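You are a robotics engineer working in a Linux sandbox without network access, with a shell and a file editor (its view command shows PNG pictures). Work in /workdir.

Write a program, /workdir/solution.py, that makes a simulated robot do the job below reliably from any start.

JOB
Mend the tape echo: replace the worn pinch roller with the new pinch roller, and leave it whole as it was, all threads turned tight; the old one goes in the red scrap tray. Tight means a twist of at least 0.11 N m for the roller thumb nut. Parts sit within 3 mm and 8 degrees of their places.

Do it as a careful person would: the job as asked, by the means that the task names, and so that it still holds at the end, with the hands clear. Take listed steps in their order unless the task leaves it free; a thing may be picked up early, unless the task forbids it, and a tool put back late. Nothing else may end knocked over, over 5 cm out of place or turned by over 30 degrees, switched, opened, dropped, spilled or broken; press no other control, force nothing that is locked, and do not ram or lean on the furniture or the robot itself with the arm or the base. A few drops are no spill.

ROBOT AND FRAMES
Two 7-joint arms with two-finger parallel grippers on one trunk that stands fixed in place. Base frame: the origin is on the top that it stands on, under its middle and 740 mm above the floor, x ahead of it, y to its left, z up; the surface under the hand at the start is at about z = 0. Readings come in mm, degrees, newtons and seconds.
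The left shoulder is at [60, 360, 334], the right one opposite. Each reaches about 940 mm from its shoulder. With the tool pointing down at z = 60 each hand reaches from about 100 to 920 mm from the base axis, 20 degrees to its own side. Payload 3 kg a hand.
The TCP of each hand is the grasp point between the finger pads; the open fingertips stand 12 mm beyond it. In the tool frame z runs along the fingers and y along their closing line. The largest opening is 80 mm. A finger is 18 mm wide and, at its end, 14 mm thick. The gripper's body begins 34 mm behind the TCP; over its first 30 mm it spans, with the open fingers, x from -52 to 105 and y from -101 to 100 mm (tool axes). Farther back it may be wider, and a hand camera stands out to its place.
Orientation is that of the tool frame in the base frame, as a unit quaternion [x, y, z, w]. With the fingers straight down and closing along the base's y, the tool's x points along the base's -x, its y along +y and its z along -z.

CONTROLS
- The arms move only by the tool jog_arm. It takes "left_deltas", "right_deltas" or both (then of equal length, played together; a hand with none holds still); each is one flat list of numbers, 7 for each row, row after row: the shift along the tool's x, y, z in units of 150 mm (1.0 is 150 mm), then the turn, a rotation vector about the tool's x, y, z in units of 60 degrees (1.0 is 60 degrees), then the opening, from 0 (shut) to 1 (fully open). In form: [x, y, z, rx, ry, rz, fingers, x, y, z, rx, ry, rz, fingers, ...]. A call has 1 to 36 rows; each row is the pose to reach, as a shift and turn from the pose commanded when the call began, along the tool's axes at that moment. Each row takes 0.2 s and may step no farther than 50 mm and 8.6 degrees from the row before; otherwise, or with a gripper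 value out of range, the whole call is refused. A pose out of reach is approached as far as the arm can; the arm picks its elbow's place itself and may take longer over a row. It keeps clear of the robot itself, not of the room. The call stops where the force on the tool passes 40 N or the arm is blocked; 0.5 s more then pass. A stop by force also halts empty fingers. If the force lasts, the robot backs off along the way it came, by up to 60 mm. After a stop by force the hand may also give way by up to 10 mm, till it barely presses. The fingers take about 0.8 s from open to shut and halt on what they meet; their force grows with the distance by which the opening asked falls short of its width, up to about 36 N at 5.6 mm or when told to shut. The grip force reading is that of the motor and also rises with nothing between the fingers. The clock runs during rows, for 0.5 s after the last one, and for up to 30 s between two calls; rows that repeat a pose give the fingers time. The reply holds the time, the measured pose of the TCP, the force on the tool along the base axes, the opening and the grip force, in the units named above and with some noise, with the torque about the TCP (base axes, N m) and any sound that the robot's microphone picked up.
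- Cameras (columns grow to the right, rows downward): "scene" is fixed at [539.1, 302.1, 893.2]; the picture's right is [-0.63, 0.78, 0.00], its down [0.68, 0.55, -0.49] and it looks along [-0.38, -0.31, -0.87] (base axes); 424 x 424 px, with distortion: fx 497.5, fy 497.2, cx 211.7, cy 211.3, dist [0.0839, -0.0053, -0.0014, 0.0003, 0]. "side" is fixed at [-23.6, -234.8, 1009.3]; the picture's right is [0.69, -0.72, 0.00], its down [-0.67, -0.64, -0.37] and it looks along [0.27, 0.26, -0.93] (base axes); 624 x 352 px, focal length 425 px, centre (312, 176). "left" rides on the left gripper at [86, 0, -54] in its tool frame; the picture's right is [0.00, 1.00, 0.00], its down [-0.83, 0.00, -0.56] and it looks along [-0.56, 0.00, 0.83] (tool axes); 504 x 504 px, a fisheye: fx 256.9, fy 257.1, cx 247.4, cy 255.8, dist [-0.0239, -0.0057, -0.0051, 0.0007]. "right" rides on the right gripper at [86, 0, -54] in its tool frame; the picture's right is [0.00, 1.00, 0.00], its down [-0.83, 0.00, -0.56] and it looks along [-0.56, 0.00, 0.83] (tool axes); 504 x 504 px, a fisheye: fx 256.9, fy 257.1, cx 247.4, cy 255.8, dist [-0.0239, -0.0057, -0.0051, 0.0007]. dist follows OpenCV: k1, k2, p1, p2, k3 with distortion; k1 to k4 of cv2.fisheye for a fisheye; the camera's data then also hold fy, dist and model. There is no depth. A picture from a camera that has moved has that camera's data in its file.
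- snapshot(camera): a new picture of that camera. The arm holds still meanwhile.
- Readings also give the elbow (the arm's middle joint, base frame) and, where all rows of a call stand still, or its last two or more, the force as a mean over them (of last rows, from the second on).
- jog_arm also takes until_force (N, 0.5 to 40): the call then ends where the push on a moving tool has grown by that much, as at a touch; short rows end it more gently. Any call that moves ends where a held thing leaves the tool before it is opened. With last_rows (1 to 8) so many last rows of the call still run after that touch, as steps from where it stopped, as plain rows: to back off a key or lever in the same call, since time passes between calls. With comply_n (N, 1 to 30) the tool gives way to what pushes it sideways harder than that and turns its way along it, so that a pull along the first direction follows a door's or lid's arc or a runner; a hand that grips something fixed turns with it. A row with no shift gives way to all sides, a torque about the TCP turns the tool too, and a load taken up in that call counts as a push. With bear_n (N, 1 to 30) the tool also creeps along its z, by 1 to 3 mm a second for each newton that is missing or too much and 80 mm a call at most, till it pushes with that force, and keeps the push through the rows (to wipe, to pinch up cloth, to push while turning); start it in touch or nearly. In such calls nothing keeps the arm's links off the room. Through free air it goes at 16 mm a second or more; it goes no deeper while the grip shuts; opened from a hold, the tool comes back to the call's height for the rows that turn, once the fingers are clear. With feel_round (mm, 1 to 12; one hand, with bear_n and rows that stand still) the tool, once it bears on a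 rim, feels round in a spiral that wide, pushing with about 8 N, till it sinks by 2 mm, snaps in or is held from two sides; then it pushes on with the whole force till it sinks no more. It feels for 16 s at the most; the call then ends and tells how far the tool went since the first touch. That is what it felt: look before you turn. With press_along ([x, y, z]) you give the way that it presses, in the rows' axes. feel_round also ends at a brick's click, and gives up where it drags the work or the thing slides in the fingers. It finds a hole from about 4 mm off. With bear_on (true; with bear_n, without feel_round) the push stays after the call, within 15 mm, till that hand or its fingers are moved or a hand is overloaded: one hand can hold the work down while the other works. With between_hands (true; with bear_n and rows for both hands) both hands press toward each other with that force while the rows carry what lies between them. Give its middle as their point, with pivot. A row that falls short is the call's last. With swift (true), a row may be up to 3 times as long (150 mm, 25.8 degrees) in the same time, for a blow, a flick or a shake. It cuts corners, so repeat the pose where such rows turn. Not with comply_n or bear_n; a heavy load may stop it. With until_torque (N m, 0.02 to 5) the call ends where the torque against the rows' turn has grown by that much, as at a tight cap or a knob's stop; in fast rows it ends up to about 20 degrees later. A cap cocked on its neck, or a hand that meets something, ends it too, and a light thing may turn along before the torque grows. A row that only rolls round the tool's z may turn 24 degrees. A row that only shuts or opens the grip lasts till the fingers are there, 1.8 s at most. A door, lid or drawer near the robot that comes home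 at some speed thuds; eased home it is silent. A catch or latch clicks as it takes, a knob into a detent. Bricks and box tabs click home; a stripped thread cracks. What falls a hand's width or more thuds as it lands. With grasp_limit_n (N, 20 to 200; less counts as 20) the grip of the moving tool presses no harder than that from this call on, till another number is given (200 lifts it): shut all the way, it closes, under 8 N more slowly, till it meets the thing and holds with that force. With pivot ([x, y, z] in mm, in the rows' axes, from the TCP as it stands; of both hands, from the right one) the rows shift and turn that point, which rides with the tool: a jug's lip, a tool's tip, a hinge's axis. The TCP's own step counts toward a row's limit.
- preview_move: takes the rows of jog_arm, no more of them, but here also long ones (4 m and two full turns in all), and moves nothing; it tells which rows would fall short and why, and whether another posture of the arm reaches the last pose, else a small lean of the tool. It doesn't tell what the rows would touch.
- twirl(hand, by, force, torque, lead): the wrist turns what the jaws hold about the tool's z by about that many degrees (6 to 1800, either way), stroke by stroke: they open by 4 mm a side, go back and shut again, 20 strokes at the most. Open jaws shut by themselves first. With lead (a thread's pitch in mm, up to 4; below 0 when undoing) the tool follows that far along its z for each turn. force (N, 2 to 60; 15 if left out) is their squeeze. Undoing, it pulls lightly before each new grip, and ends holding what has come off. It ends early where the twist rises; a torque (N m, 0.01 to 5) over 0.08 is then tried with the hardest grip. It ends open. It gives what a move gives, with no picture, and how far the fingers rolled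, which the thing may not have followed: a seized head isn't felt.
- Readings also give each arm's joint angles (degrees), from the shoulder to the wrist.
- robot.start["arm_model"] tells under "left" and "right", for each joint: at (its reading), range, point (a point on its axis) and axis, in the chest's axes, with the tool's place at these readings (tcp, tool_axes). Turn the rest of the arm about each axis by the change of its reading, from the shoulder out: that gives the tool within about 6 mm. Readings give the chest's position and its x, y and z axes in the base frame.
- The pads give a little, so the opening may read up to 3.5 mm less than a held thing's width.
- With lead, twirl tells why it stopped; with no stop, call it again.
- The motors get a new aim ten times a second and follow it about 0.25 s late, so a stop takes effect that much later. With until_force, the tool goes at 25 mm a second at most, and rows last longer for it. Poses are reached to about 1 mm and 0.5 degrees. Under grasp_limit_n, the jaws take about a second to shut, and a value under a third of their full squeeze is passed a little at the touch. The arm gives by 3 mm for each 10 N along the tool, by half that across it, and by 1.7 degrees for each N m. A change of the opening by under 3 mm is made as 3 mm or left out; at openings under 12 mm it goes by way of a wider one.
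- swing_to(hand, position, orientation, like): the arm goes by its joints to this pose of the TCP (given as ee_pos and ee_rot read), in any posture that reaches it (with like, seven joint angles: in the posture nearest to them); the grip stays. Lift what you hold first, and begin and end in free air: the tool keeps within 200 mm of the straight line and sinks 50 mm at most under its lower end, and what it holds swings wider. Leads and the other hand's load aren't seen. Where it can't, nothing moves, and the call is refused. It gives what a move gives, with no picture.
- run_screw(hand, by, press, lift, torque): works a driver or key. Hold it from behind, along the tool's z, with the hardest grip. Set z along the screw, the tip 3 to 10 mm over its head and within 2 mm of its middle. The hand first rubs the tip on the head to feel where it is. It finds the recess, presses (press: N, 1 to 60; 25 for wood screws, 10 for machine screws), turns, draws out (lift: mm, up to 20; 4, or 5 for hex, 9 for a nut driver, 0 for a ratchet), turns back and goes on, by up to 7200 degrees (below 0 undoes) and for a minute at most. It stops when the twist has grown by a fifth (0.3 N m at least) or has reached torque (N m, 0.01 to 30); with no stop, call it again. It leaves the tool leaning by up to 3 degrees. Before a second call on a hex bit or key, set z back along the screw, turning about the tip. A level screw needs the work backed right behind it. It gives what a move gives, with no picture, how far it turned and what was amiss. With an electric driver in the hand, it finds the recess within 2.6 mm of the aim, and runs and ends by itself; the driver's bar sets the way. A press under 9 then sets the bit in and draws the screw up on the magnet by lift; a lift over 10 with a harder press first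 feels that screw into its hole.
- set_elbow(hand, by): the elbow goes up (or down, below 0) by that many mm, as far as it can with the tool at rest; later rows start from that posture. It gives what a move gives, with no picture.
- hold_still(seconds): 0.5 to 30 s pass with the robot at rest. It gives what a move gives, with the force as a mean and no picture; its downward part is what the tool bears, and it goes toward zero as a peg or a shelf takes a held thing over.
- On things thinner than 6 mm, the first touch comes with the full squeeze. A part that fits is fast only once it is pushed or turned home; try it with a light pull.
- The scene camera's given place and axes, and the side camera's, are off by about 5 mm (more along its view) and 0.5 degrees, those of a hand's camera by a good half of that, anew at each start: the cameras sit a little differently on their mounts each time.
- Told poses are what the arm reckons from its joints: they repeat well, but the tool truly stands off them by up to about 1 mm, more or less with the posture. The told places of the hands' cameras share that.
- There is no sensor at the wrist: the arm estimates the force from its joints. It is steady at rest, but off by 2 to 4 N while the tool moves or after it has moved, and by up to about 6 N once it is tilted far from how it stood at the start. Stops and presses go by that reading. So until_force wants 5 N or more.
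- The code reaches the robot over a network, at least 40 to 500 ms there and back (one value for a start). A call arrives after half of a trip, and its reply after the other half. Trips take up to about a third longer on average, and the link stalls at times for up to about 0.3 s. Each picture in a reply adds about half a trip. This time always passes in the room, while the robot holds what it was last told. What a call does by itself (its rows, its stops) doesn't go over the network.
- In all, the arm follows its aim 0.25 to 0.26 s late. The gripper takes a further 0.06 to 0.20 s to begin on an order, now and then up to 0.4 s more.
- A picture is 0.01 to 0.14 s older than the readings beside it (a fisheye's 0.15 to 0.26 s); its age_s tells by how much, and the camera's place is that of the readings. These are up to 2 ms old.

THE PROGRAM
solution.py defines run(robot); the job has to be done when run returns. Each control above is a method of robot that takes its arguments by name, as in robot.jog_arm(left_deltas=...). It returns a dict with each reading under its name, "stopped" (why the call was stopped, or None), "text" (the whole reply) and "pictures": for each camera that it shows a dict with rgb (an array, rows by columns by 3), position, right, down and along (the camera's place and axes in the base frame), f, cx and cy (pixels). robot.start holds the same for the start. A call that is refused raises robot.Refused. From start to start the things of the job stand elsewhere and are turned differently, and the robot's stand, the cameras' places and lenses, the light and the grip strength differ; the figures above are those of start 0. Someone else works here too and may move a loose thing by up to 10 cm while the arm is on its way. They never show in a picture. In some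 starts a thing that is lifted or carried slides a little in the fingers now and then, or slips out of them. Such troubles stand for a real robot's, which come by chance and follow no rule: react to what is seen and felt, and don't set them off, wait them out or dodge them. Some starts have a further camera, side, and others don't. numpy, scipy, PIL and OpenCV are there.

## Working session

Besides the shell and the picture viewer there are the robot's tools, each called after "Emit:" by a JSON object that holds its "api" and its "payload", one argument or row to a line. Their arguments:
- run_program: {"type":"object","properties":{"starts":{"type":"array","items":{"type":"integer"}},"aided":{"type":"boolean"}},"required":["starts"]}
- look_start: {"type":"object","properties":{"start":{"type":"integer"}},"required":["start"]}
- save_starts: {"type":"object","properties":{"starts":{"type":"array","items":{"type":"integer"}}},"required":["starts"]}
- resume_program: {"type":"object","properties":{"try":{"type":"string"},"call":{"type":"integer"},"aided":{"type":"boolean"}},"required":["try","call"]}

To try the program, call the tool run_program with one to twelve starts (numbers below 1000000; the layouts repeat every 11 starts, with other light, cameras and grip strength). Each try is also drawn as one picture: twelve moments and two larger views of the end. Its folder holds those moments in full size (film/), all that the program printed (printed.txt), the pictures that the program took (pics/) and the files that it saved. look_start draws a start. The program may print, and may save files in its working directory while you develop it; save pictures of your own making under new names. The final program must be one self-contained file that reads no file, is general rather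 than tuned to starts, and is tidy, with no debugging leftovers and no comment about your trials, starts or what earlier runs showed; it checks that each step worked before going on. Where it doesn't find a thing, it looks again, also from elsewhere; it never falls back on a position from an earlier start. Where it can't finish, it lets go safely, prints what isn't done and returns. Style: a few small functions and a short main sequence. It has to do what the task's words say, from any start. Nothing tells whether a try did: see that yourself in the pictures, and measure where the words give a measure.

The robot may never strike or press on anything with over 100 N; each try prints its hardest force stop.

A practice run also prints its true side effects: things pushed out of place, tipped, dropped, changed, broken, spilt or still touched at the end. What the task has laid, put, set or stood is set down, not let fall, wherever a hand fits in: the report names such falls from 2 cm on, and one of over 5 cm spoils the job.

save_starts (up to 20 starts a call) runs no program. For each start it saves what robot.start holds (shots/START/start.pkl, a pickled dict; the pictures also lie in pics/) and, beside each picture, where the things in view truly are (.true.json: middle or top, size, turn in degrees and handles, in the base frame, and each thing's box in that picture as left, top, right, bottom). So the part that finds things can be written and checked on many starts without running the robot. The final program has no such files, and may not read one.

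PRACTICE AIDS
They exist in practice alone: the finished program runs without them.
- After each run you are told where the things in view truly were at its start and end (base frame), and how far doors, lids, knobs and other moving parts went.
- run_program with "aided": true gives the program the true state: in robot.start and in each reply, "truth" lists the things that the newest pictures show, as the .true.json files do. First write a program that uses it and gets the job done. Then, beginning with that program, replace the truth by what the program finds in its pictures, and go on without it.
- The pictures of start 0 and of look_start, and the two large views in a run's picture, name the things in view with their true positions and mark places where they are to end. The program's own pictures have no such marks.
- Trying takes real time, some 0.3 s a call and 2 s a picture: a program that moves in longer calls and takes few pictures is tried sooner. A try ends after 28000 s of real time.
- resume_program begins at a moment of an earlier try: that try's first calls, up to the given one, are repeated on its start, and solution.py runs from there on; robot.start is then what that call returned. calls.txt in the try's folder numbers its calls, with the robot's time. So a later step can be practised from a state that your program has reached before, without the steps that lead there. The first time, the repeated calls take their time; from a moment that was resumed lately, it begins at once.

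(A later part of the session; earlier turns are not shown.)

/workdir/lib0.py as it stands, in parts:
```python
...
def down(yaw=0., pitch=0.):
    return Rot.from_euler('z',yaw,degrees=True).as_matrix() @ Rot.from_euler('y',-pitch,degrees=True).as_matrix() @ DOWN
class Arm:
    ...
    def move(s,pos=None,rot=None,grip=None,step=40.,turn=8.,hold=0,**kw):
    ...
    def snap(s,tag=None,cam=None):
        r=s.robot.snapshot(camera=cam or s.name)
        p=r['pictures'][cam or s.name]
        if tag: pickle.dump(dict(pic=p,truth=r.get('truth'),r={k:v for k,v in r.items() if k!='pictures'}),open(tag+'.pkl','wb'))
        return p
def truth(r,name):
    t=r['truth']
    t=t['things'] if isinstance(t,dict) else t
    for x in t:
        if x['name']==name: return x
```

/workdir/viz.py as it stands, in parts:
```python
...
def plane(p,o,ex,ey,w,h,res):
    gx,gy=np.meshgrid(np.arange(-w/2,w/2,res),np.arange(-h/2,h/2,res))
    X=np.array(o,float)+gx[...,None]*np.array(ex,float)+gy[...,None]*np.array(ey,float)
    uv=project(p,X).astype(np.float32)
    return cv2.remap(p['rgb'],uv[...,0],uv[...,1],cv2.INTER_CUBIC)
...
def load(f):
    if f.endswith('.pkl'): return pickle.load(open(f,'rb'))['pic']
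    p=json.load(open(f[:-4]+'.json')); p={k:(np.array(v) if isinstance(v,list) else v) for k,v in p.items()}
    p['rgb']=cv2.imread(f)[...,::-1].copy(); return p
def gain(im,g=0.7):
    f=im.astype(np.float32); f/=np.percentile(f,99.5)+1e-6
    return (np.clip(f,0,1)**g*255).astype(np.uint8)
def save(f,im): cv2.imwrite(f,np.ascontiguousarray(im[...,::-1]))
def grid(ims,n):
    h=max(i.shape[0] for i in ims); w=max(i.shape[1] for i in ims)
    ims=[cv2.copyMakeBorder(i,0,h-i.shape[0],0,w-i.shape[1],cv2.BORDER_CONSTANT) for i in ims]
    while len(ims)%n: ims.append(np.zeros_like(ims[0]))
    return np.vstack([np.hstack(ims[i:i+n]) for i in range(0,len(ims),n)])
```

```bash
cd /workdir; d=$(ls -d runs/* | tail -1); cut -c1-900 $d/printed.txt | sed 's/dict_keys.*//' ; cat $d/calls.txt | tail -8
```

```text
move t 1.2 right pos [ 399.8 -500.8  400.4] rv [0.11 0.11 0.  ] F [-1.8  1.3 -1.2] T [-0.15 -0.27  0.  ] op 80.1 gf 0.1 stop None q [-11.9 -34.9  -8.8 141.4  -5.1  73.4 -17.7]
{'stopped': None, 'text': "left hand would fall short: row 2, 3 (row 2: the arm would meet the robot's body; short by 30.0 mm and 0.0 degrees; no clear posture reaches the last pose from here)", 'left hand would fall short': "row 2, 3 (row 2: the arm would meet the robot's body; short by 30.0 mm and 0.0 degrees; no clear posture reaches the last pose from here)", 'truth': [{'name': 'tape echo', 'centre': [210.0, -76.0, 55.0], 'size': [280.0, 202.0, 110.0], 'yaw': -102.0, 'tilt': 0, 'foot_top_z': [0.0, 110.0]}, {'name': 'new pinch roller', 'centre': [260.0, -285.0, 8.0], 'size': [37.0, 37.0, 16.0], 'yaw': 143.0, 'tilt': 0, 'foot_top_z': [0.0, 16.0]}, {'name': 'green roller hood', 'centre': [181.0, -136.0, 101.0], 'size': [91.0, 75.0, 77.0], 'yaw': -102.0, 'tilt': 0, 'foot_top_z': [62.0, 139.0]}, {'name':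 'red scrap tray inside', 'top': [310.0, 207.0, 4.0], 'size': [96.0, 96.0], 'yaw': -76
{'stopped': None, 'text': 'right hand would fall short: row 1 (row 1: joint 2, 4 at its end (1 is at the shoulder); short by 215.0 mm and 0.0 degrees; no clear posture reaches the last pose from here)', 'right hand would fall short': 'row 1 (row 1: joint 2, 4 at its end (1 is at the shoulder); short by 215.0 mm and 0.0 degrees; no clear posture reaches the last pose from here)', 'truth': [{'name': 'tape echo', 'centre': [210.0, -76.0, 55.0], 'size': [280.0, 202.0, 110.0], 'yaw': -102.0, 'tilt': 0, 'foot_top_z': [0.0, 110.0]}, {'name': 'new pinch roller', 'centre': [260.0, -285.0, 8.0], 'size': [37.0, 37.0, 16.0], 'yaw': 143.0, 'tilt': 0, 'foot_top_z': [0.0, 16.0]}, {'name': 'green roller hood', 'centre': [181.0, -136.0, 101.0], 'size': [91.0, 75.0, 77.0], 'yaw': -102.0, 'tilt': 0, 'foot_top_z': [62.0, 139.0]}, {'name': 'red scrap tray inside', 'top': [310.0, 207.0, 4.0], 'size': [96.0, 9
move t 3.1 left pos [ 299.2 -100.4  329.9] rv [ -0.11   0.   -12.05] F [1.2 0.1 0.1] T [0.3  0.09 0.  ] op 80.1 gf 0.1 stop None q [ 43.9  -5.   18.2 124.5   1.9  60.1  49.2]
move t 4.8 left pos [ 181.8 -135.3  219.7] rv [  0.     0.   -11.93] F [ 0.9  1.  -0.1] T [-0.05  0.02  0.  ] op 48.1 gf 0.1 stop None q [ 50.1   2.8  26.1 133.6  -1.8  43.9  65.6]
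move t 6.0 left pos [ 181.  -136.4  136.9] rv [  0.     0.   -11.93] F [-0.9  0.3  0. ] T [-0.02 -0.08  0.02] op 48.1 gf 0.0 stop None q [ 51.4  13.7  24.1 135.2 -10.3  32.7  71.7]
move t 7.3 left pos [ 181.  -136.4  137.2] rv [  0.     0.   -11.93] F [-1.1  0.3  0.3] T [-0.02 -0.06 -0.01] op 21.3 gf 36.5 stop None q [ 51.4  13.6  24.1 135.2 -10.3  32.7  71.7]
move t 9.9 left pos [ 180.4 -135.6  229.8] rv [  0.     0.   -11.93] F [-0.1  0.1 -2.3] T [ 0.07 -0.06  0.13] op 21.3 gf 35.9 stop None q [ 49.5   1.7  26.8 133.1  -1.   45.4  65.2]
move t 13.2 left pos [341.2  59.7 231.1] rv [ -0.11   0.   -11.93] F [-0.2 -0.6 -0.7] T [ 0.07 -0.05  0.06] op 21.3 gf 36.2 stop None q [ 36.9 -14.9  10.2 151.3   3.9  43.4  32.1]
move t 14.3 left pos [375.3  70.2 229.8] rv [  0.23   0.   -12.29] F [-0.4  0.  -1.5] T [ 0.1   0.02 -0.08] op 21.3 gf 35.9 stop None q [ 34.6 -11.7   8.2 148.3   2.1  43.4  28.7]
move t 16.3 left pos [383.4  69.9 124.5] rv [ -1.15  -0.11 -11.82] F [ 0.4 -1.2  0.7] T [-0.03 -0.07  0.23] op 21.3 gf 35.4 stop stopped in row 7 (left hand): the force on the tool passed its limit at 56 N (the readings are from after the stop); the commanded pose is now the measured one q [ 32.4   4.4   9.2 150.5   0.4  24.5  29.4]
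move t 17.3 left pos [383.6  69.6 124.2] rv [ -1.26   0.11 -11.93] F [-0.2  0.2  0. ] T [ 0.11 -0.14 -0.08] op 21.3 gf 36.0 stop stopped in row 1 (left hand): the force on the tool changed by as much as was asked; the commanded pose now lies on the row's line, as far along as the tool got q [ 32.3   4.5   9.3 150.4   0.8  24.6  28.8]
['time: 17.3', "left joints allow a turn about the tool's z of: [240.0, -90.0]", 'stops so far: 1, the hardest at 56 N', "stopped in row 1 (left hand): the force on the tool changed by as much as was asked; the commanded pose now lies on the row's line, as far along as the tool got"]
move t 18.6 left pos [383.6  69.6 124.1] rv [ -1.26   0.11 -11.93] F [-0.6  0.   0.1] T [ 0.14 -0.1   0.03] op 48.1 gf 0.1 stop None q [ 32.3   4.5   9.3 150.4   0.8  24.6  28.9]
move t 19.8 left pos [374.   70.1 229.7] rv [ -0.23  -0.23 -11.93] F [ 1.2  0.2 -1.1] T [ 0.05  0.07 -0.19] op 48.1 gf 0.0 stop None q [ 32.7 -12.1  10.2 148.8   3.1  42.8  28.5]
move t 22.2 left pos [ 175.4 -134.1  148.8] rv [  0.23   0.   -12.06] F [-0.2  0.6  0.1] T [ 0.01 -0.02 -0.02] op 40.3 gf 0.0 stop None q [ 48.5  11.9  27.7 135.7  -9.9  34.4  71.8]
move t 23.0 left pos [ 174.4 -135.8  114.5] rv [  0.23   0.11 -12.06] F [0.7 0.6 0.3] T [ 0.09 -0.06  0.05] op 40.3 gf 0.1 stop None q [ 50.1  17.   25.5 135.3 -14.6  30.3  75.2]
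twirl t 64.3 left pos [ 175.2 -135.   115.9] rv [  0.     0.11 -12.86] F [ 0.   0.2 -1. ] T [-0.01 -0.04 -0.07] op 37.7 gf 0.1 stop None q [ 52.2  16.4  23.4 135.6 -12.8  30.   73.1]
['time: 64.3', 'stops so far: 1, the hardest at 56 N', 'fingers rolled: -360.0', 'strokes: 4'] 
     {'name': 'roller thumb nut', 'centre': [175.0, -135.0, 108.0], 'size': [24.0, 24.0, 12.0], 'yaw': -103.0, 'tilt': 0, 'foot_top_z': [102.0, 114.0]}
twirl t 96.4 left pos [ 175.  -134.8  117. ] rv [ -0.23   0.34 -12.86] F [-0.1  0.3  0. ] T [ 0.04 -0.09  0.07] op 37.7 gf 0.0 stop None q [ 53.4  16.   22.3 135.8 -11.4  29.8  72. ]
['time: 96.4', 'stops so far: 1, the hardest at 56 N', 'fingers rolled: -360.0', 'strokes: 3'] 
     {'name': 'roller thumb nut', 'centre': [175.0, -135.0, 109.0], 'size': [24.0, 24.0, 12.0], 'yaw': -103.0, 'tilt': 0, 'foot_top_z': [103.0, 115.0]}
twirl t 128.8 left pos [ 174.5 -134.6  117.9] rv [ -0.46   0.11 -12.97] F [ 0.  -0.3  0.6] T [0.08 0.   0.06] op 37.7 gf 0.0 stop None q [ 54.3  15.7  21.5 136.1 -11.1  29.3  71.8]
['time: 128.8', 'stops so far: 1, the hardest at 56 N', 'fingers rolled: -360.0', 'strokes: 3'] 
     {'name': 'roller thumb nut', 'centre': [175.0, -135.0, 110.0], 'size': [24.0, 24.0, 12.0], 'yaw': -103.0, 'tilt': 0, 'foot_top_z': [104.0, 116.0]}
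twirl t 161.0 left pos [ 174.5 -134.6  118. ] rv [ -0.69  -0.34 -12.97] F [ 1.3 -0.4 -1. ] T [ 0.05  0.05 -0.08] op 37.7 gf 0.0 stop None q [ 55.1  15.5  20.7 136.3 -11.4  29.   72.1]
['time: 161.0', 'stops so far: 1, the hardest at 56 N', 'fingers rolled: -360.0', 'strokes: 3'] 
     {'name': 'roller thumb nut', 'centre': [175.0, -135.0, 111.0], 'size': [24.0, 24.0, 12.0], 'yaw': -103.0, 'tilt': 0, 'foot_top_z': [105.0, 117.0]}
twirl t 193.1 left pos [ 175.  -134.7  118.4] rv [ -0.34  -0.46 -12.97] F [ 0.9  0.  -0.3] T [ 0.13  0.08 -0.05] op 37.7 gf 0.0 stop None q [ 55.6  15.5  20.3 136.1 -11.5  29.3  72.3]
['time: 193.1', 'stops so far: 1, the hardest at 56 N', 'fingers rolled: -360.0', 'strokes: 3'] 
     {'name': 'roller thumb nut', 'centre': [175.0, -135.0, 112.0], 'size': [24.0, 24.0, 12.0], 'yaw': -103.0, 'tilt': 0, 'foot_top_z': [106.0, 118.0]}
twirl t 225.7 left pos [ 175.1 -135.2  119.9] rv [  0.23  -0.23 -13.21] F [-0.5  0.  -0.7] T [ 0.05 -0.15 -0.13] op 37.7 gf 0.1 stop None q [ 55.3  15.5  20.7 135.7 -11.3  30.4  71.8]
['time: 225.7', 'stops so far: 1, the hardest at 56 N', 'fingers rolled: -360.0', 'strokes: 3'] 
     {'name': 'roller thumb nut', 'centre': [175.0, -135.0, 113.0], 'size': [24.0, 24.0, 12.0], 'yaw': -103.0, 'tilt': 0, 'foot_top_z': [107.0, 119.0]}
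twirl t 242.9 left pos [ 174.8 -134.9  125.2] rv [ 0.23  0.12 16.8 ] F [-0.1  0.  -1. ] T [0.16 0.   0.04] op 23.7 gf 17.8 stop it has come off its thread and is still held q [ 59.4  14.3  16.8 135.8  -7.8  30.9  99.2]
['time: 242.9', 'stops so far: 1, the hardest at 56 N', 'fingers rolled: -210.0', 'strokes: 2', 'stopped: it has come off its thread and is still held'] 
     {'name': 'roller thumb nut', 'centre': [175.0, -135.0, 118.0], 'size': [24.0, 24.0, 12.0], 'yaw': 107.0, 'tilt': 1, 'foot_top_z': [112.0, 125.0]}
31 161.0 s snapshot
32 193.1 s twirl
33 193.1 s snapshot
34 225.7 s twirl
35 225.7 s snapshot
36 242.9 s twirl
37 242.9 s snapshot
38 243.0 s snapshot
```

```bash
cd /workdir; python3 -c "
from viz import *
def top(p,z,c=(175,-135),yaw=-12,w=340,h=260,res=0.4,off=(20,60)):
    a=np.radians(yaw); u=np.array([np.cos(a),np.sin(a),0]); v=np.array([-np.sin(a),np.cos(a),0])
    o=np.array([*c,z])+off[0]*u+off[1]*v
    im=gain(plane(p,o,-v,-u,w,h,res)).copy()
    for k in range(-200,300,20):
        x=int((w/2-(k-off[1]))/res); y=int((h/2-(k-off[0]))/res)
        cv2.line(im,(x,0),(x,12),(255,255,0)); cv2.putText(im,str(k),(x-10,24),0,0.35,(255,255,0))
        cv2.line(im,(0,y),(12,y),(255,255,0)); cv2.putText(im,str(k),(14,y+4),0,0.35,(255,255,0))
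        for j in range(-200,300,20): cv2.circle(im,(x,int((h/2-(j-off[0]))/res)),1,(255,0,0),-1)
    return im
d='runs/003_start0/'
save('tmp/a.png',grid([top(load(d+'s0.pkl'),62),top(load(d+'s3.pkl'),62),top(load('runs/004_start0/h5.pkl'),62),top(load('runs/002_start0/top1.pkl'),62)],2))
"
```

```text
(no output)
```

View /workdir/tmp/a.png

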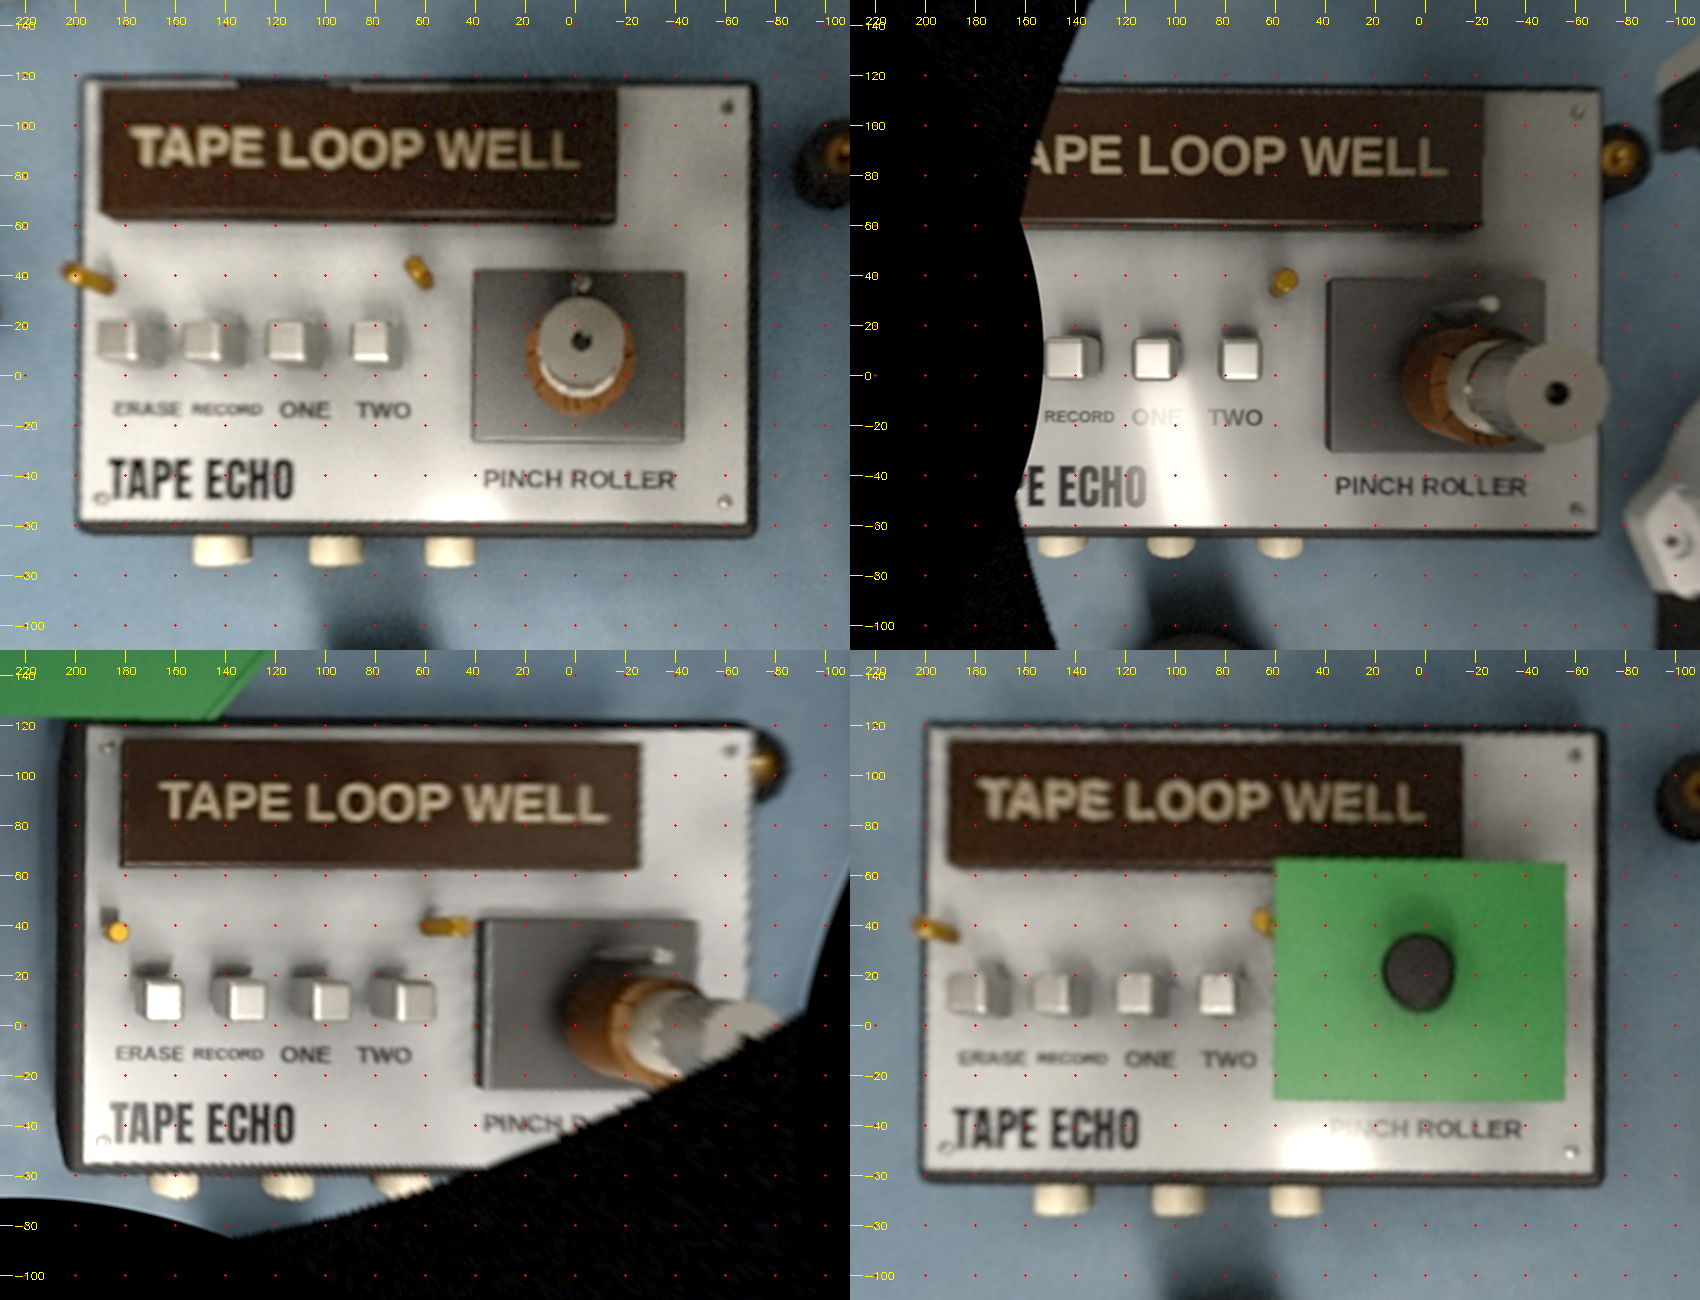

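View /workdir/runs/004_start0/film.png

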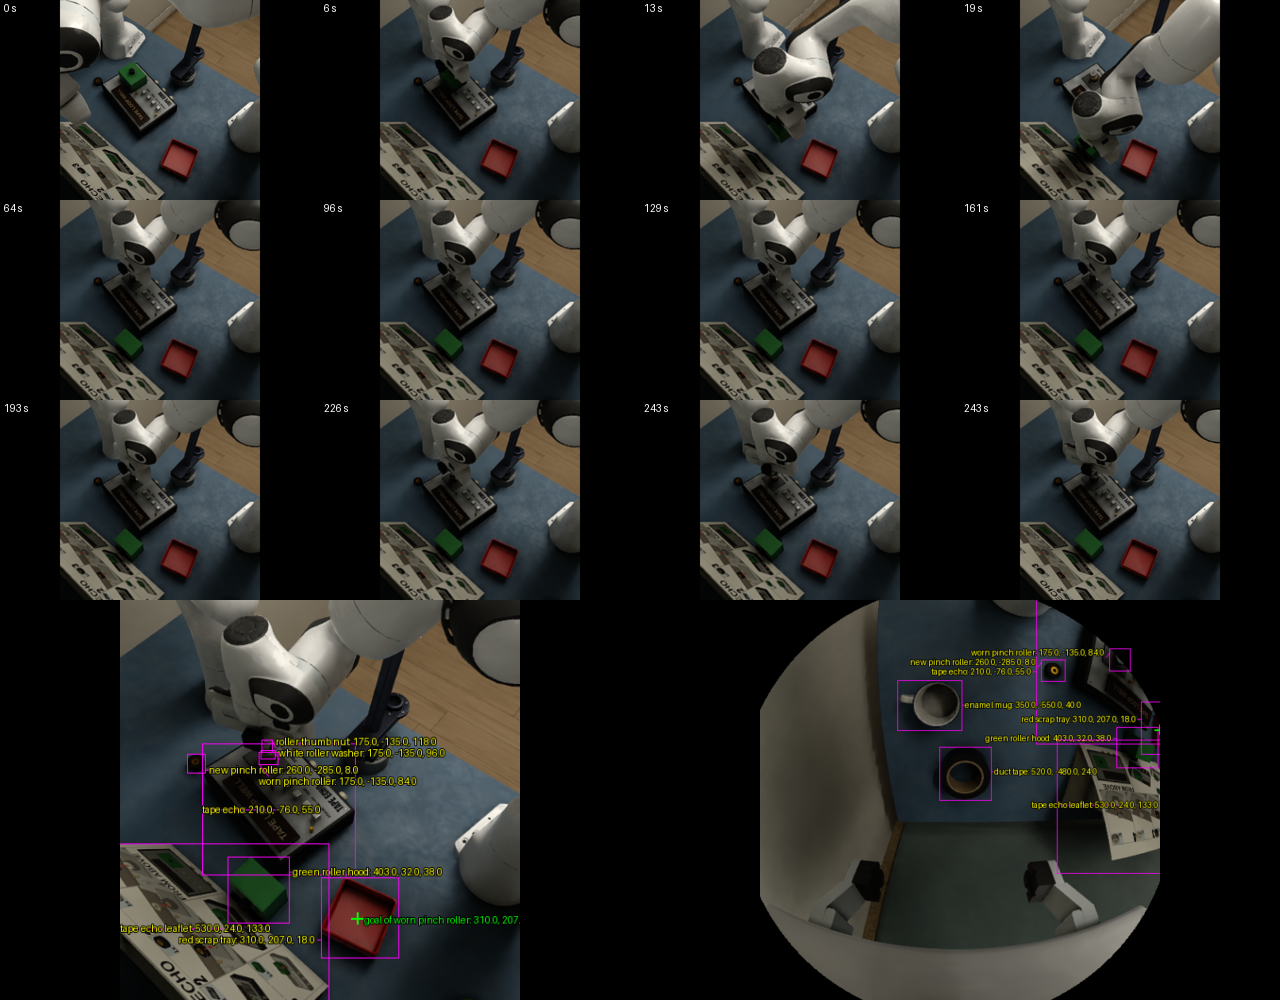

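```bash
cd /workdir; cat lib0.py > solution.py; cat >> solution.py <<'EOF'
def tr(robot,names=('nut','washer','roller')):
    t=robot.snapshot(camera='left')['truth']
    for x in t:
        if any(n in x['name'] for n in names) and 'hood' not in x['name']: print('    ',x)
def brief(t): return [l for l in t.split('\n') if not l.startswith(('left_','right_','chest'))]
def M(u,v,z):
    a=np.radians(-12); return np.array([175+u*np.cos(a)-v*np.sin(a),-135+u*np.sin(a)+v*np.cos(a),z])
def run(robot):
    L=Arm(robot,'left'); R=Arm(robot,'right')
    Q=down(-12); L.grip=0
    def exact(p):
        L.move(p,Q); L.move(p,Q)
    L.move(M(0,0,140),Q,grasp_limit_n=200); L.snap('nut_held')
    L.move(M(87,20,140),Q); L.move(M(87,20,95),Q); L.snap('a1')
    L.move(M(87,20,72),Q,until_force=5,step=2); print(brief(L.r['text'])); tr(robot,('nut',))
    L.move(grip=0.5); L.snap('nut_rel'); L.move(M(87,20,140),Q); L.snap('nut_parked'); tr(robot,('nut',))
    L.move(M(0,0,140),Q); L.snap('washer_on'); exact(M(0,0,105.5)); L.move(grip=0); L.snap('washer_grip')
    L.move(M(0,0,140),Q,step=5); L.snap('washer_held')
    L.move(M(87,80,140),Q); L.move(M(87,80,95),Q)
    L.move(M(87,80,72),Q,until_force=5,step=2); print(brief(L.r['text'])); tr(robot,('washer',))
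    L.move(grip=0.65); L.move(M(87,80,140),Q); L.snap('washer_parked')
    L.move(M(0,0,140),Q); L.snap('roller_on'); exact(M(0,0,90)); L.move(grip=0); L.snap('roller_grip')
    L.move(M(0,0,140),Q,step=5); L.snap('roller_held')
    L.move(M(87,145,140),Q); L.move(M(87,145,95),Q)
    L.move(M(87,145,72),Q,until_force=5,step=2); print(brief(L.r['text'])); tr(robot)
    L.move(grip=0.65); L.move(M(87,145,140),Q); L.snap('roller_parked')
    L.move(M(30,0,160),Q); L.snap('bare0')
    L.move(M(0,0,140),Q); L.snap('bare1')
    L.move(M(0,0,125),Q); L.snap('bare2')
    L.move(M(0,0,125),down(-102)); L.snap('bare3')
    L.move([260,-285,150],Q); L.move([260,-285,60],Q); L.snap('new_table')
    exact([260,-285,14]); L.move(grip=0); L.snap('new_grip')
    L.move([260,-285,140],Q); L.move(M(0,0,140),Q); exact(M(0,0,128)); L.snap('new_held')
    L.move(M(0,0,86),Q,until_force=6,step=2); print(brief(L.r['text'])); tr(robot)
EOF
```

```text
(no output)
```

Emit:
{"api": "resume_program", "payload": {
  "try": "004_start0",
  "call": 36,
  "aided": true
}}

```text
start 0: the program ran to its end; ended at 301 s after 64 calls; force stops 2, the hardest at 116 N; side effects: echo roller is still touched; picture: runs/005_start0/film.png
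truly, at the start (base frame, mm): tape echo middle [210.0, -76.0, 55.0], turned -102.0 degrees; new pinch roller middle [260.0, -285.0, 8.0], turned 143.0 degrees; green roller hood middle [181.0, -136.0, 101.0], turned -102.0 degrees; red scrap tray inside top [310.0, 207.0, 4.0], turned -76.0 degrees; tape echo leaflet middle [529.0, 24.0, 133.0], turned -91.0 degrees; enamel mug middle [350.0, -550.0, 40.0], turned -102.0 degrees; duct tape middle [520.0, -480.0, 24.0], turned -105.0 degrees
truly, at the end (base frame, mm): tape echo middle [210.0, -76.0, 55.0], turned -102.0 degrees; new pinch roller middle [175.0, -135.0, 84.0], turned 140.0 degrees; white roller washer middle [277.0, -75.0, 76.0], turned -102.0 degrees; roller thumb nut middle [264.0, -134.0, 78.0], turned 78.0 degrees; green roller hood middle [403.0, 32.0, 38.0], turned -93.0 degrees; worn pinch roller middle [290.0, -11.0, 80.0], turned -102.0 degrees; red scrap tray inside top [310.0, 207.0, 4.0], turned -76.0 degrees; enamel mug middle [350.0, -550.0, 40.0], turned -102.0 degrees; red scrap tray middle [310.0, 207.0, 18.0], turned -76.0 degrees; tape echo leaflet middle [530.0, 24.0, 133.0], turned -91.0 degrees; duct tape middle [520.0, -480.0, 24.0], turned -105.0 degrees
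the force on the tool passed its limit at 116 N (the readings are from after the stop); the commanded pose is now the measured one q [ 57.2  49.1  17.3  94.4 -20.6  40.   72.6]
move t 290.4 left pos [ 261.1 -284.3   26.5] rv [  1.26  -0.57 -11.93] F [-1. 16. 28.] T [ 1.06 -0.21  0.29] op 52.3 gf 0.0 stop None q [ 58.   49.3  16.6  93.7 -20.9  41.   73.4]
move t 292.1 left pos [ 261.6 -285.5   26.3] rv [  1.38  -0.57 -11.71] F [ 0.9 10.3 23.5] T [ 1.32 -0.27  0.09] op 35.9 gf 35.9 stop None q [ 58.2  49.4  16.4  93.4 -20.8  41.2  73.5]
move t 293.5 left pos [ 259.  -281.6  127.5] rv [ -1.72   0.46 -12.29] F [-0.5  0.2 -1.2] T [-0.06 -0.17 -0.13] op 35.9 gf 35.5 stop None q [ 53.8  37.1  21.   99.6 -16.1  44.8  69.9]
move t 295.2 left pos [ 176.  -135.1  140.5] rv [  0.     0.   -11.93] F [ 0.  -0.3 -0.3] T [ 0.32 -0.05 -0.07] op 35.9 gf 36.0 stop None q [ 49.9  13.   26.1 135.7 -10.4  33.   72.1]
move t 296.0 left pos [ 174.6 -134.5  127.6] rv [ -0.11   0.   -12.06] F [ 0.  -0.4 -0.4] T [ 0.02 -0.26  0.09] op 35.9 gf 35.9 stop None q [ 50.6  14.7  25.3 135.9 -12.   31.2  73.4]
move t 296.8 left pos [ 175.2 -135.2  128.8] rv [ -0.11   0.   -11.93] F [ 0.   0.6 -0.3] T [-0.07 -0.2   0.02] op 35.9 gf 35.8 stop None q [ 50.5  14.7  25.4 135.7 -11.9  31.5  73.3]
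move t 300.7 left pos [ 174.7 -135.3  101.8] rv [  0.     0.   -11.93] F [-1.3  0.7  1.4] T [-0.11 -0.11 -0.13] op 35.9 gf 35.6 stop stopped in row 16 (left hand): the force on the tool changed by as much as was asked; the commanded pose now lies on the row's line, as far along as the tool got q [ 52.   18.6  23.3 135.4 -15.4  28.3  75.8]
['time: 300.7', "left joints allow a turn about the tool's z of: [320.0, -50.0]", 'stops so far: 2, the hardest at 116 N', "stopped in row 16 (left hand): the force on the tool changed by as much as was asked; the commanded pose now lies on the row's line, as far along as the tool got"]
     {'name': 'new pinch roller', 'centre': [175.0, -135.0, 84.0], 'size': [37.0, 37.0, 16.0], 'yaw': 140.0, 'tilt': 0, 'foot_top_z': [76.0, 92.0]}
     {'name': 'white roller washer', 'centre': [277.0, -75.0, 76.0], 'size': [26.0, 26.0, 8.0], 'yaw': -102.0, 'tilt': 0, 'foot_top_z': [72.0, 80.0]}
     {'name': 'roller thumb nut', 'centre': [264.0, -134.0, 78.0], 'size': [24.0, 24.0, 12.0], 'yaw': 78.0, 'tilt': 0, 'foot_top_z': [72.0, 84.0]}
     {'name': 'worn pinch roller', 'centre': [290.0, -11.0, 80.0], 'size': [37.0, 37.0, 16.0], 'yaw': -102.0, 'tilt': 0, 'foot_top_z': [72.0, 88.0]}
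```

```bash
cd /workdir; d=$(ls -d runs/* | tail -1); echo $d; cut -c1-400 $d/printed.txt | sed 's/ q \[.*//' 
```

```text
runs/005_start0
move t 244.2 left pos [ 175.  -134.9  139.3] rv [  0.11   0.11 -11.93] F [ 0.2 -0.4 -0.3] T [ 0.29 -0.07 -0.13] op 23.4 gf 34.5 stop None
move t 245.5 left pos [ 265.  -134.   140.5] rv [ -0.23  -0.23 -11.93] F [-1.1  0.7 -0.2] T [-0.02 -0.22 -0.15] op 23.4 gf 34.7 stop None
move t 246.5 left pos [ 263.6 -133.6   95.5] rv [  0.11   0.   -11.93] F [0.6 0.8 0.7] T [0.08 0.13 0.01] op 23.4 gf 35.2 stop None
move t 248.6 left pos [ 263.9 -133.9   84.7] rv [  0.11   0.11 -11.93] F [-0.5  0.8  1.6] T [0.08 0.09 0.04] op 23.4 gf 34.5 stop stopped in row 7 (left hand): the force on the tool changed by as much as was asked; the commanded pose now lies on the row's line, as far along as the tool got
['time: 248.6', "left joints allow a turn about the tool's z of: [310.0, -100.0]", 'stops so far: 1, the hardest at 56 N', "stopped in row 7 (left hand): the force on the tool changed by as much as was asked; the commanded pose now lies on the row's line, as far along as the tool got"]
     {'name': 'roller thumb nut', 'centre': [264.0, -134.0, 78.0], 'size': [24.0, 24.0, 12.0], 'yaw': 78.0, 'tilt': 0, 'foot_top_z': [72.0, 84.0]}
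move t 249.9 left pos [ 263.9 -133.9   84.6] rv [  0.11   0.11 -11.93] F [-0.4  0.6  1.1] T [0.09 0.1  0.04] op 40.3 gf 0.1 stop None
move t 250.9 left pos [ 263.9 -132.9  140.2] rv [ -0.11  -0.11 -12.29] F [-0.1  1.  -0.8] T [-0.21 -0.07  0.05] op 40.3 gf 0.2 stop None
     {'name': 'roller thumb nut', 'centre': [264.0, -134.0, 78.0], 'size': [24.0, 24.0, 12.0], 'yaw': 78.0, 'tilt': 0, 'foot_top_z': [72.0, 84.0]}
move t 252.3 left pos [ 174.1 -135.1  139.8] rv [  0.    -0.11 -12.17] F [ 0.4 -0.9 -0.7] T [ 0.22  0.07 -0.13] op 40.3 gf 0.1 stop None
move t 253.2 left pos [ 175.6 -135.5  105.6] rv [  0.     0.   -11.71] F [-1.   0.4  0.3] T [ 0.07 -0.14  0.04] op 40.3 gf 0.1 stop None
move t 253.9 left pos [ 175.1 -134.   105.6] rv [  0.11   0.11 -11.82] F [ 0.2 -0.2  0.2] T [0.35 0.06 0.09] op 40.3 gf 0.1 stop None
move t 255.1 left pos [ 175.1 -134.4  105.8] rv [  0.11   0.11 -12.29] F [ 0.3 -0.1 -0.1] T [ 0.22  0.06 -0.03] op 25.2 gf 36.1 stop None
move t 257.1 left pos [ 175.4 -135.1  139.8] rv [  0.11   0.11 -11.82] F [-0.5 -0.2 -1.6] T [ 0.12 -0.15 -0.02] op 25.2 gf 35.9 stop None
move t 258.4 left pos [276.4 -74.1 139.9] rv [  0.     0.11 -11.82] F [-0.5  0.3 -0.5] T [ 0.04  0.07 -0.17] op 25.2 gf 36.1 stop None
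move t 259.4 left pos [276.5 -75.7  94.6] rv [ -0.23  -0.23 -12.29] F [0.2 0.7 0.3] T [ 0.07 -0.07 -0.05] op 25.2 gf 36.3 stop None
move t 261.3 left pos [277.4 -75.5  85.9] rv [ -0.23  -0.23 -12.29] F [-1.2 -1.  -0.4] T [ 0.29 -0.11  0.06] op 25.2 gf 35.7 stop stopped in row 7 (left hand): the force on the tool changed by as much as was asked; the commanded pose now lies on the row's line, as far along as the tool got
['time: 261.3', "left joints allow a turn about the tool's z of: [300.0, -110.0]", 'stops so far: 1, the hardest at 56 N', "stopped in row 7 (left hand): the force on the tool changed by as much as was asked; the commanded pose now lies on the row's line, as far along as the tool got"]
     {'name': 'white roller washer', 'centre': [277.0, -75.0, 76.0], 'size': [26.0, 26.0, 8.0], 'yaw': -102.0, 'tilt': 0, 'foot_top_z': [72.0, 80.0]}
move t 262.6 left pos [277.4 -75.5  85.9] rv [ -0.23  -0.23 -12.29] F [-1.2 -1.  -0.7] T [ 0.3  -0.12  0.06] op 52.3 gf 0.0 stop None
move t 263.5 left pos [276.4 -74.7 139.9] rv [  0.11   0.11 -11.82] F [ 0.2  0.2 -0.6] T [ 0.23 -0.23  0.01] op 52.3 gf 0.0 stop None
move t 264.8 left pos [ 175.4 -135.5  140. ] rv [  0.34   0.   -11.71] F [ 0.1  0.6 -1.1] T [0.07 0.03 0.13] op 52.3 gf 0.0 stop None
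move t 265.8 left pos [ 174.8 -134.9   90.3] rv [ -0.34   0.11 -12.29] F [0.3 0.  0.2] T [-0.01 -0.01 -0.04] op 52.3 gf 0.0 stop None
move t 266.6 left pos [ 174.4 -135.2   90.1] rv [ -0.11  -0.23 -11.71] F [-0.3  0.8 -0.5] T [ 0.03 -0.1  -0.02] op 52.3 gf 0.0 stop None
move t 268.3 left pos [ 174.7 -135.    90.2] rv [ -0.23  -0.23 -11.71] F [ 0.  -0.1  0.5] T [0.21 0.06 0.09] op 36.4 gf 36.1 stop None
move t 270.9 left pos [ 175.4 -135.6  139.6] rv [  0.23   0.23 -12.29] F [ 0.7  0.1 -1.7] T [0.14 0.11 0.04] op 36.4 gf 35.6 stop None
move t 272.6 left pos [290.5 -10.6 140. ] rv [  0.23  -0.11 -11.93] F [-0.6 -0.7 -1.3] T [ 0.07 -0.09  0.06] op 36.4 gf 36.4 stop None
move t 273.5 left pos [289.7 -12.2  95.4] rv [ -0.11   0.23 -12.05] F [-0.2  0.3 -0.3] T [ 0.25 -0.15  0.03] op 36.4 gf 36.3 stop None
move t 275.4 left pos [290.5 -11.4  86.1] rv [ -0.11   0.23 -11.93] F [-0.4  0.3  1.6] T [ 0.08 -0.11 -0.05] op 36.4 gf 35.6 stop stopped in row 7 (left hand): the force on the tool changed by as much as was asked; the commanded pose now lies on the row's line, as far along as the tool got
['time: 275.4', "left joints allow a turn about the tool's z of: [300.0, -70.0]", 'stops so far: 1, the hardest at 56 N', "stopped in row 7 (left hand): the force on the tool changed by as much as was asked; the commanded pose now lies on the row's line, as far along as the tool got"]
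     {'name': 'new pinch roller', 'centre': [260.0, -285.0, 8.0], 'size': [37.0, 37.0, 16.0], 'yaw': 143.0, 'tilt': 0, 'foot_top_z': [0.0, 16.0]}
     {'name': 'white roller washer', 'centre': [277.0, -75.0, 76.0], 'size': [26.0, 26.0, 8.0], 'yaw': -102.0, 'tilt': 0, 'foot_top_z': [72.0, 80.0]}
     {'name': 'roller thumb nut', 'centre': [264.0, -134.0, 78.0], 'size': [24.0, 24.0, 12.0], 'yaw': 78.0, 'tilt': 0, 'foot_top_z': [72.0, 84.0]}
     {'name': 'worn pinch roller', 'centre': [291.0, -11.0, 80.0], 'size': [37.0, 37.0, 16.0], 'yaw': -102.0, 'tilt': 0, 'foot_top_z': [72.0, 88.0]}
move t 276.5 left pos [290.5 -11.4  86. ] rv [ -0.11   0.23 -11.93] F [-0.6  0.2  1.4] T [ 0.08 -0.11 -0.05] op 52.3 gf 0.0 stop None
move t 277.5 left pos [289.2 -11.3 140.5] rv [  0.    -0.34 -11.93] F [ 0.1  0.2 -0.9] T [ 0.07 -0.01  0.07] op 52.3 gf 0.1 stop None
move t 278.9 left pos [ 204.3 -141.5  159.3] rv [  0.    -0.23 -12.17] F [-0.3  1.9 -0.3] T [-0.06 -0.05 -0.06] op 52.3 gf 0.0 stop None
move t 279.8 left pos [ 175.3 -134.5  140.5] rv [  0.11   0.23 -12.06] F [ 0.1 -0.2  1.5] T [0.03 0.01 0.  ] op 52.3 gf 0.1 stop None
move t 280.8 left pos [ 174.1 -135.5  125.2] rv [ -0.11  -0.11 -11.71] F [0.4 0.6 0.2] T [ 0.03 -0.01  0.07] op 52.3 gf 0.1 stop None
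move t 283.9 left pos [ 175.3 -134.9  125.3] rv [  -0.13   -0.13 -102.34] F [ 0.2 -0.1  0.5] T [ 0.11 -0.13 -0.03] op 52.3 gf 0.1 stop None
move t 287.2 left pos [ 261.2 -284.4  148. ] rv [  0.23   0.57 -11.71] F [ 0.  -0.2  0.8] T [ 0.15 -0.02  0.12] op 52.3 gf 0.0 stop None
move t 288.4 left pos [ 260.1 -285.2   60.8] rv [  0.    -0.46 -11.93] F [-0.3  0.2  0.6] T [ 0.01 -0.2   0.11] op 52.3 gf 0.1 stop None
move t 289.6 left pos [ 260.4 -284.4   27.5] rv [  0.46   0.11 -12.29] F [ 0.8 -0.3  2. ] T [ 0.35 -0.02 -0.13] op 52.3 gf 0.0 stop stopped in row 2 (left hand): the force on the tool passed its limit at 116 N (the readings are from after the stop); the commanded pose is now the measured one
move t 290.4 left pos [ 261.1 -284.3   26.5] rv [  1.26  -0.57 -11.93] F [-1. 16. 28.] T [ 1.06 -0.21  0.29] op 52.3 gf 0.0 stop None
move t 292.1 left pos [ 261.6 -285.5   26.3] rv [  1.38  -0.57 -11.71] F [ 0.9 10.3 23.5] T [ 1.32 -0.27  0.09] op 35.9 gf 35.9 stop None
move t 293.5 left pos [ 259.  -281.6  127.5] rv [ -1.72   0.46 -12.29] F [-0.5  0.2 -1.2] T [-0.06 -0.17 -0.13] op 35.9 gf 35.5 stop None
move t 295.2 left pos [ 176.  -135.1  140.5] rv [  0.     0.   -11.93] F [ 0.  -0.3 -0.3] T [ 0.32 -0.05 -0.07] op 35.9 gf 36.0 stop None
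move t 296.0 left pos [ 174.6 -134.5  127.6] rv [ -0.11   0.   -12.06] F [ 0.  -0.4 -0.4] T [ 0.02 -0.26  0.09] op 35.9 gf 35.9 stop None
move t 296.8 left pos [ 175.2 -135.2  128.8] rv [ -0.11   0.   -11.93] F [ 0.   0.6 -0.3] T [-0.07 -0.2   0.02] op 35.9 gf 35.8 stop None
move t 300.7 left pos [ 174.7 -135.3  101.8] rv [  0.     0.   -11.93] F [-1.3  0.7  1.4] T [-0.11 -0.11 -0.13] op 35.9 gf 35.6 stop stopped in row 16 (left hand): the force on the tool changed by as much as was asked; the commanded pose now lies on the row's line, as far along as the tool got
['time: 300.7', "left joints allow a turn about the tool's z of: [320.0, -50.0]", 'stops so far: 2, the hardest at 116 N', "stopped in row 16 (left hand): the force on the tool changed by as much as was asked; the commanded pose now lies on the row's line, as far along as the tool got"]
     {'name': 'new pinch roller', 'centre': [175.0, -135.0, 84.0], 'size': [37.0, 37.0, 16.0], 'yaw': 140.0, 'tilt': 0, 'foot_top_z': [76.0, 92.0]}
     {'name': 'white roller washer', 'centre': [277.0, -75.0, 76.0], 'size': [26.0, 26.0, 8.0], 'yaw': -102.0, 'tilt': 0, 'foot_top_z': [72.0, 80.0]}
     {'name': 'roller thumb nut', 'centre': [264.0, -134.0, 78.0], 'size': [24.0, 24.0, 12.0], 'yaw': 78.0, 'tilt': 0, 'foot_top_z': [72.0, 84.0]}
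     {'name': 'worn pinch roller', 'centre': [290.0, -11.0, 80.0], 'size': [37.0, 37.0, 16.0], 'yaw': -102.0, 'tilt': 0, 'foot_top_z': [72.0, 88.0]}
```

```bash
cd /workdir; cat lib0.py > solution.py; cat >> solution.py <<'EOF'
def campose(c,yaw,pitch):
    R=down(yaw,pitch); return np.array(c)-R@np.array([86,0,-54]),R
def run(robot):
    L=Arm(robot,'left'); R=Arm(robot,'right')
    L.move(L.pos*[1,1,0]+[0,0,430]); R.move(R.pos*[1,1,0]+[0,0,430])
    R.move(*campose([330,-300,480],0,-20))
    L.move(*campose([330,300,480],0,-20))
    L.snap('sl'); R.snap('sr')
    R.move(*campose([330,-520,480],0,-20)); R.snap('sr2')
    L.move(*campose([330,0,480],0,-20)); L.snap('sm')
    h=truth(robot.start,'green roller hood'); yaw=h['yaw']+90; c=np.array(h['centre'])
    L.move([c[0]+50,c[1],330],down(yaw)); L.move([c[0]+50,c[1],250],down(yaw)); L.snap('h0')
    L.move([c[0],c[1],175],down(yaw)); L.snap('h1')
EOF
```

```text
(no output)
```

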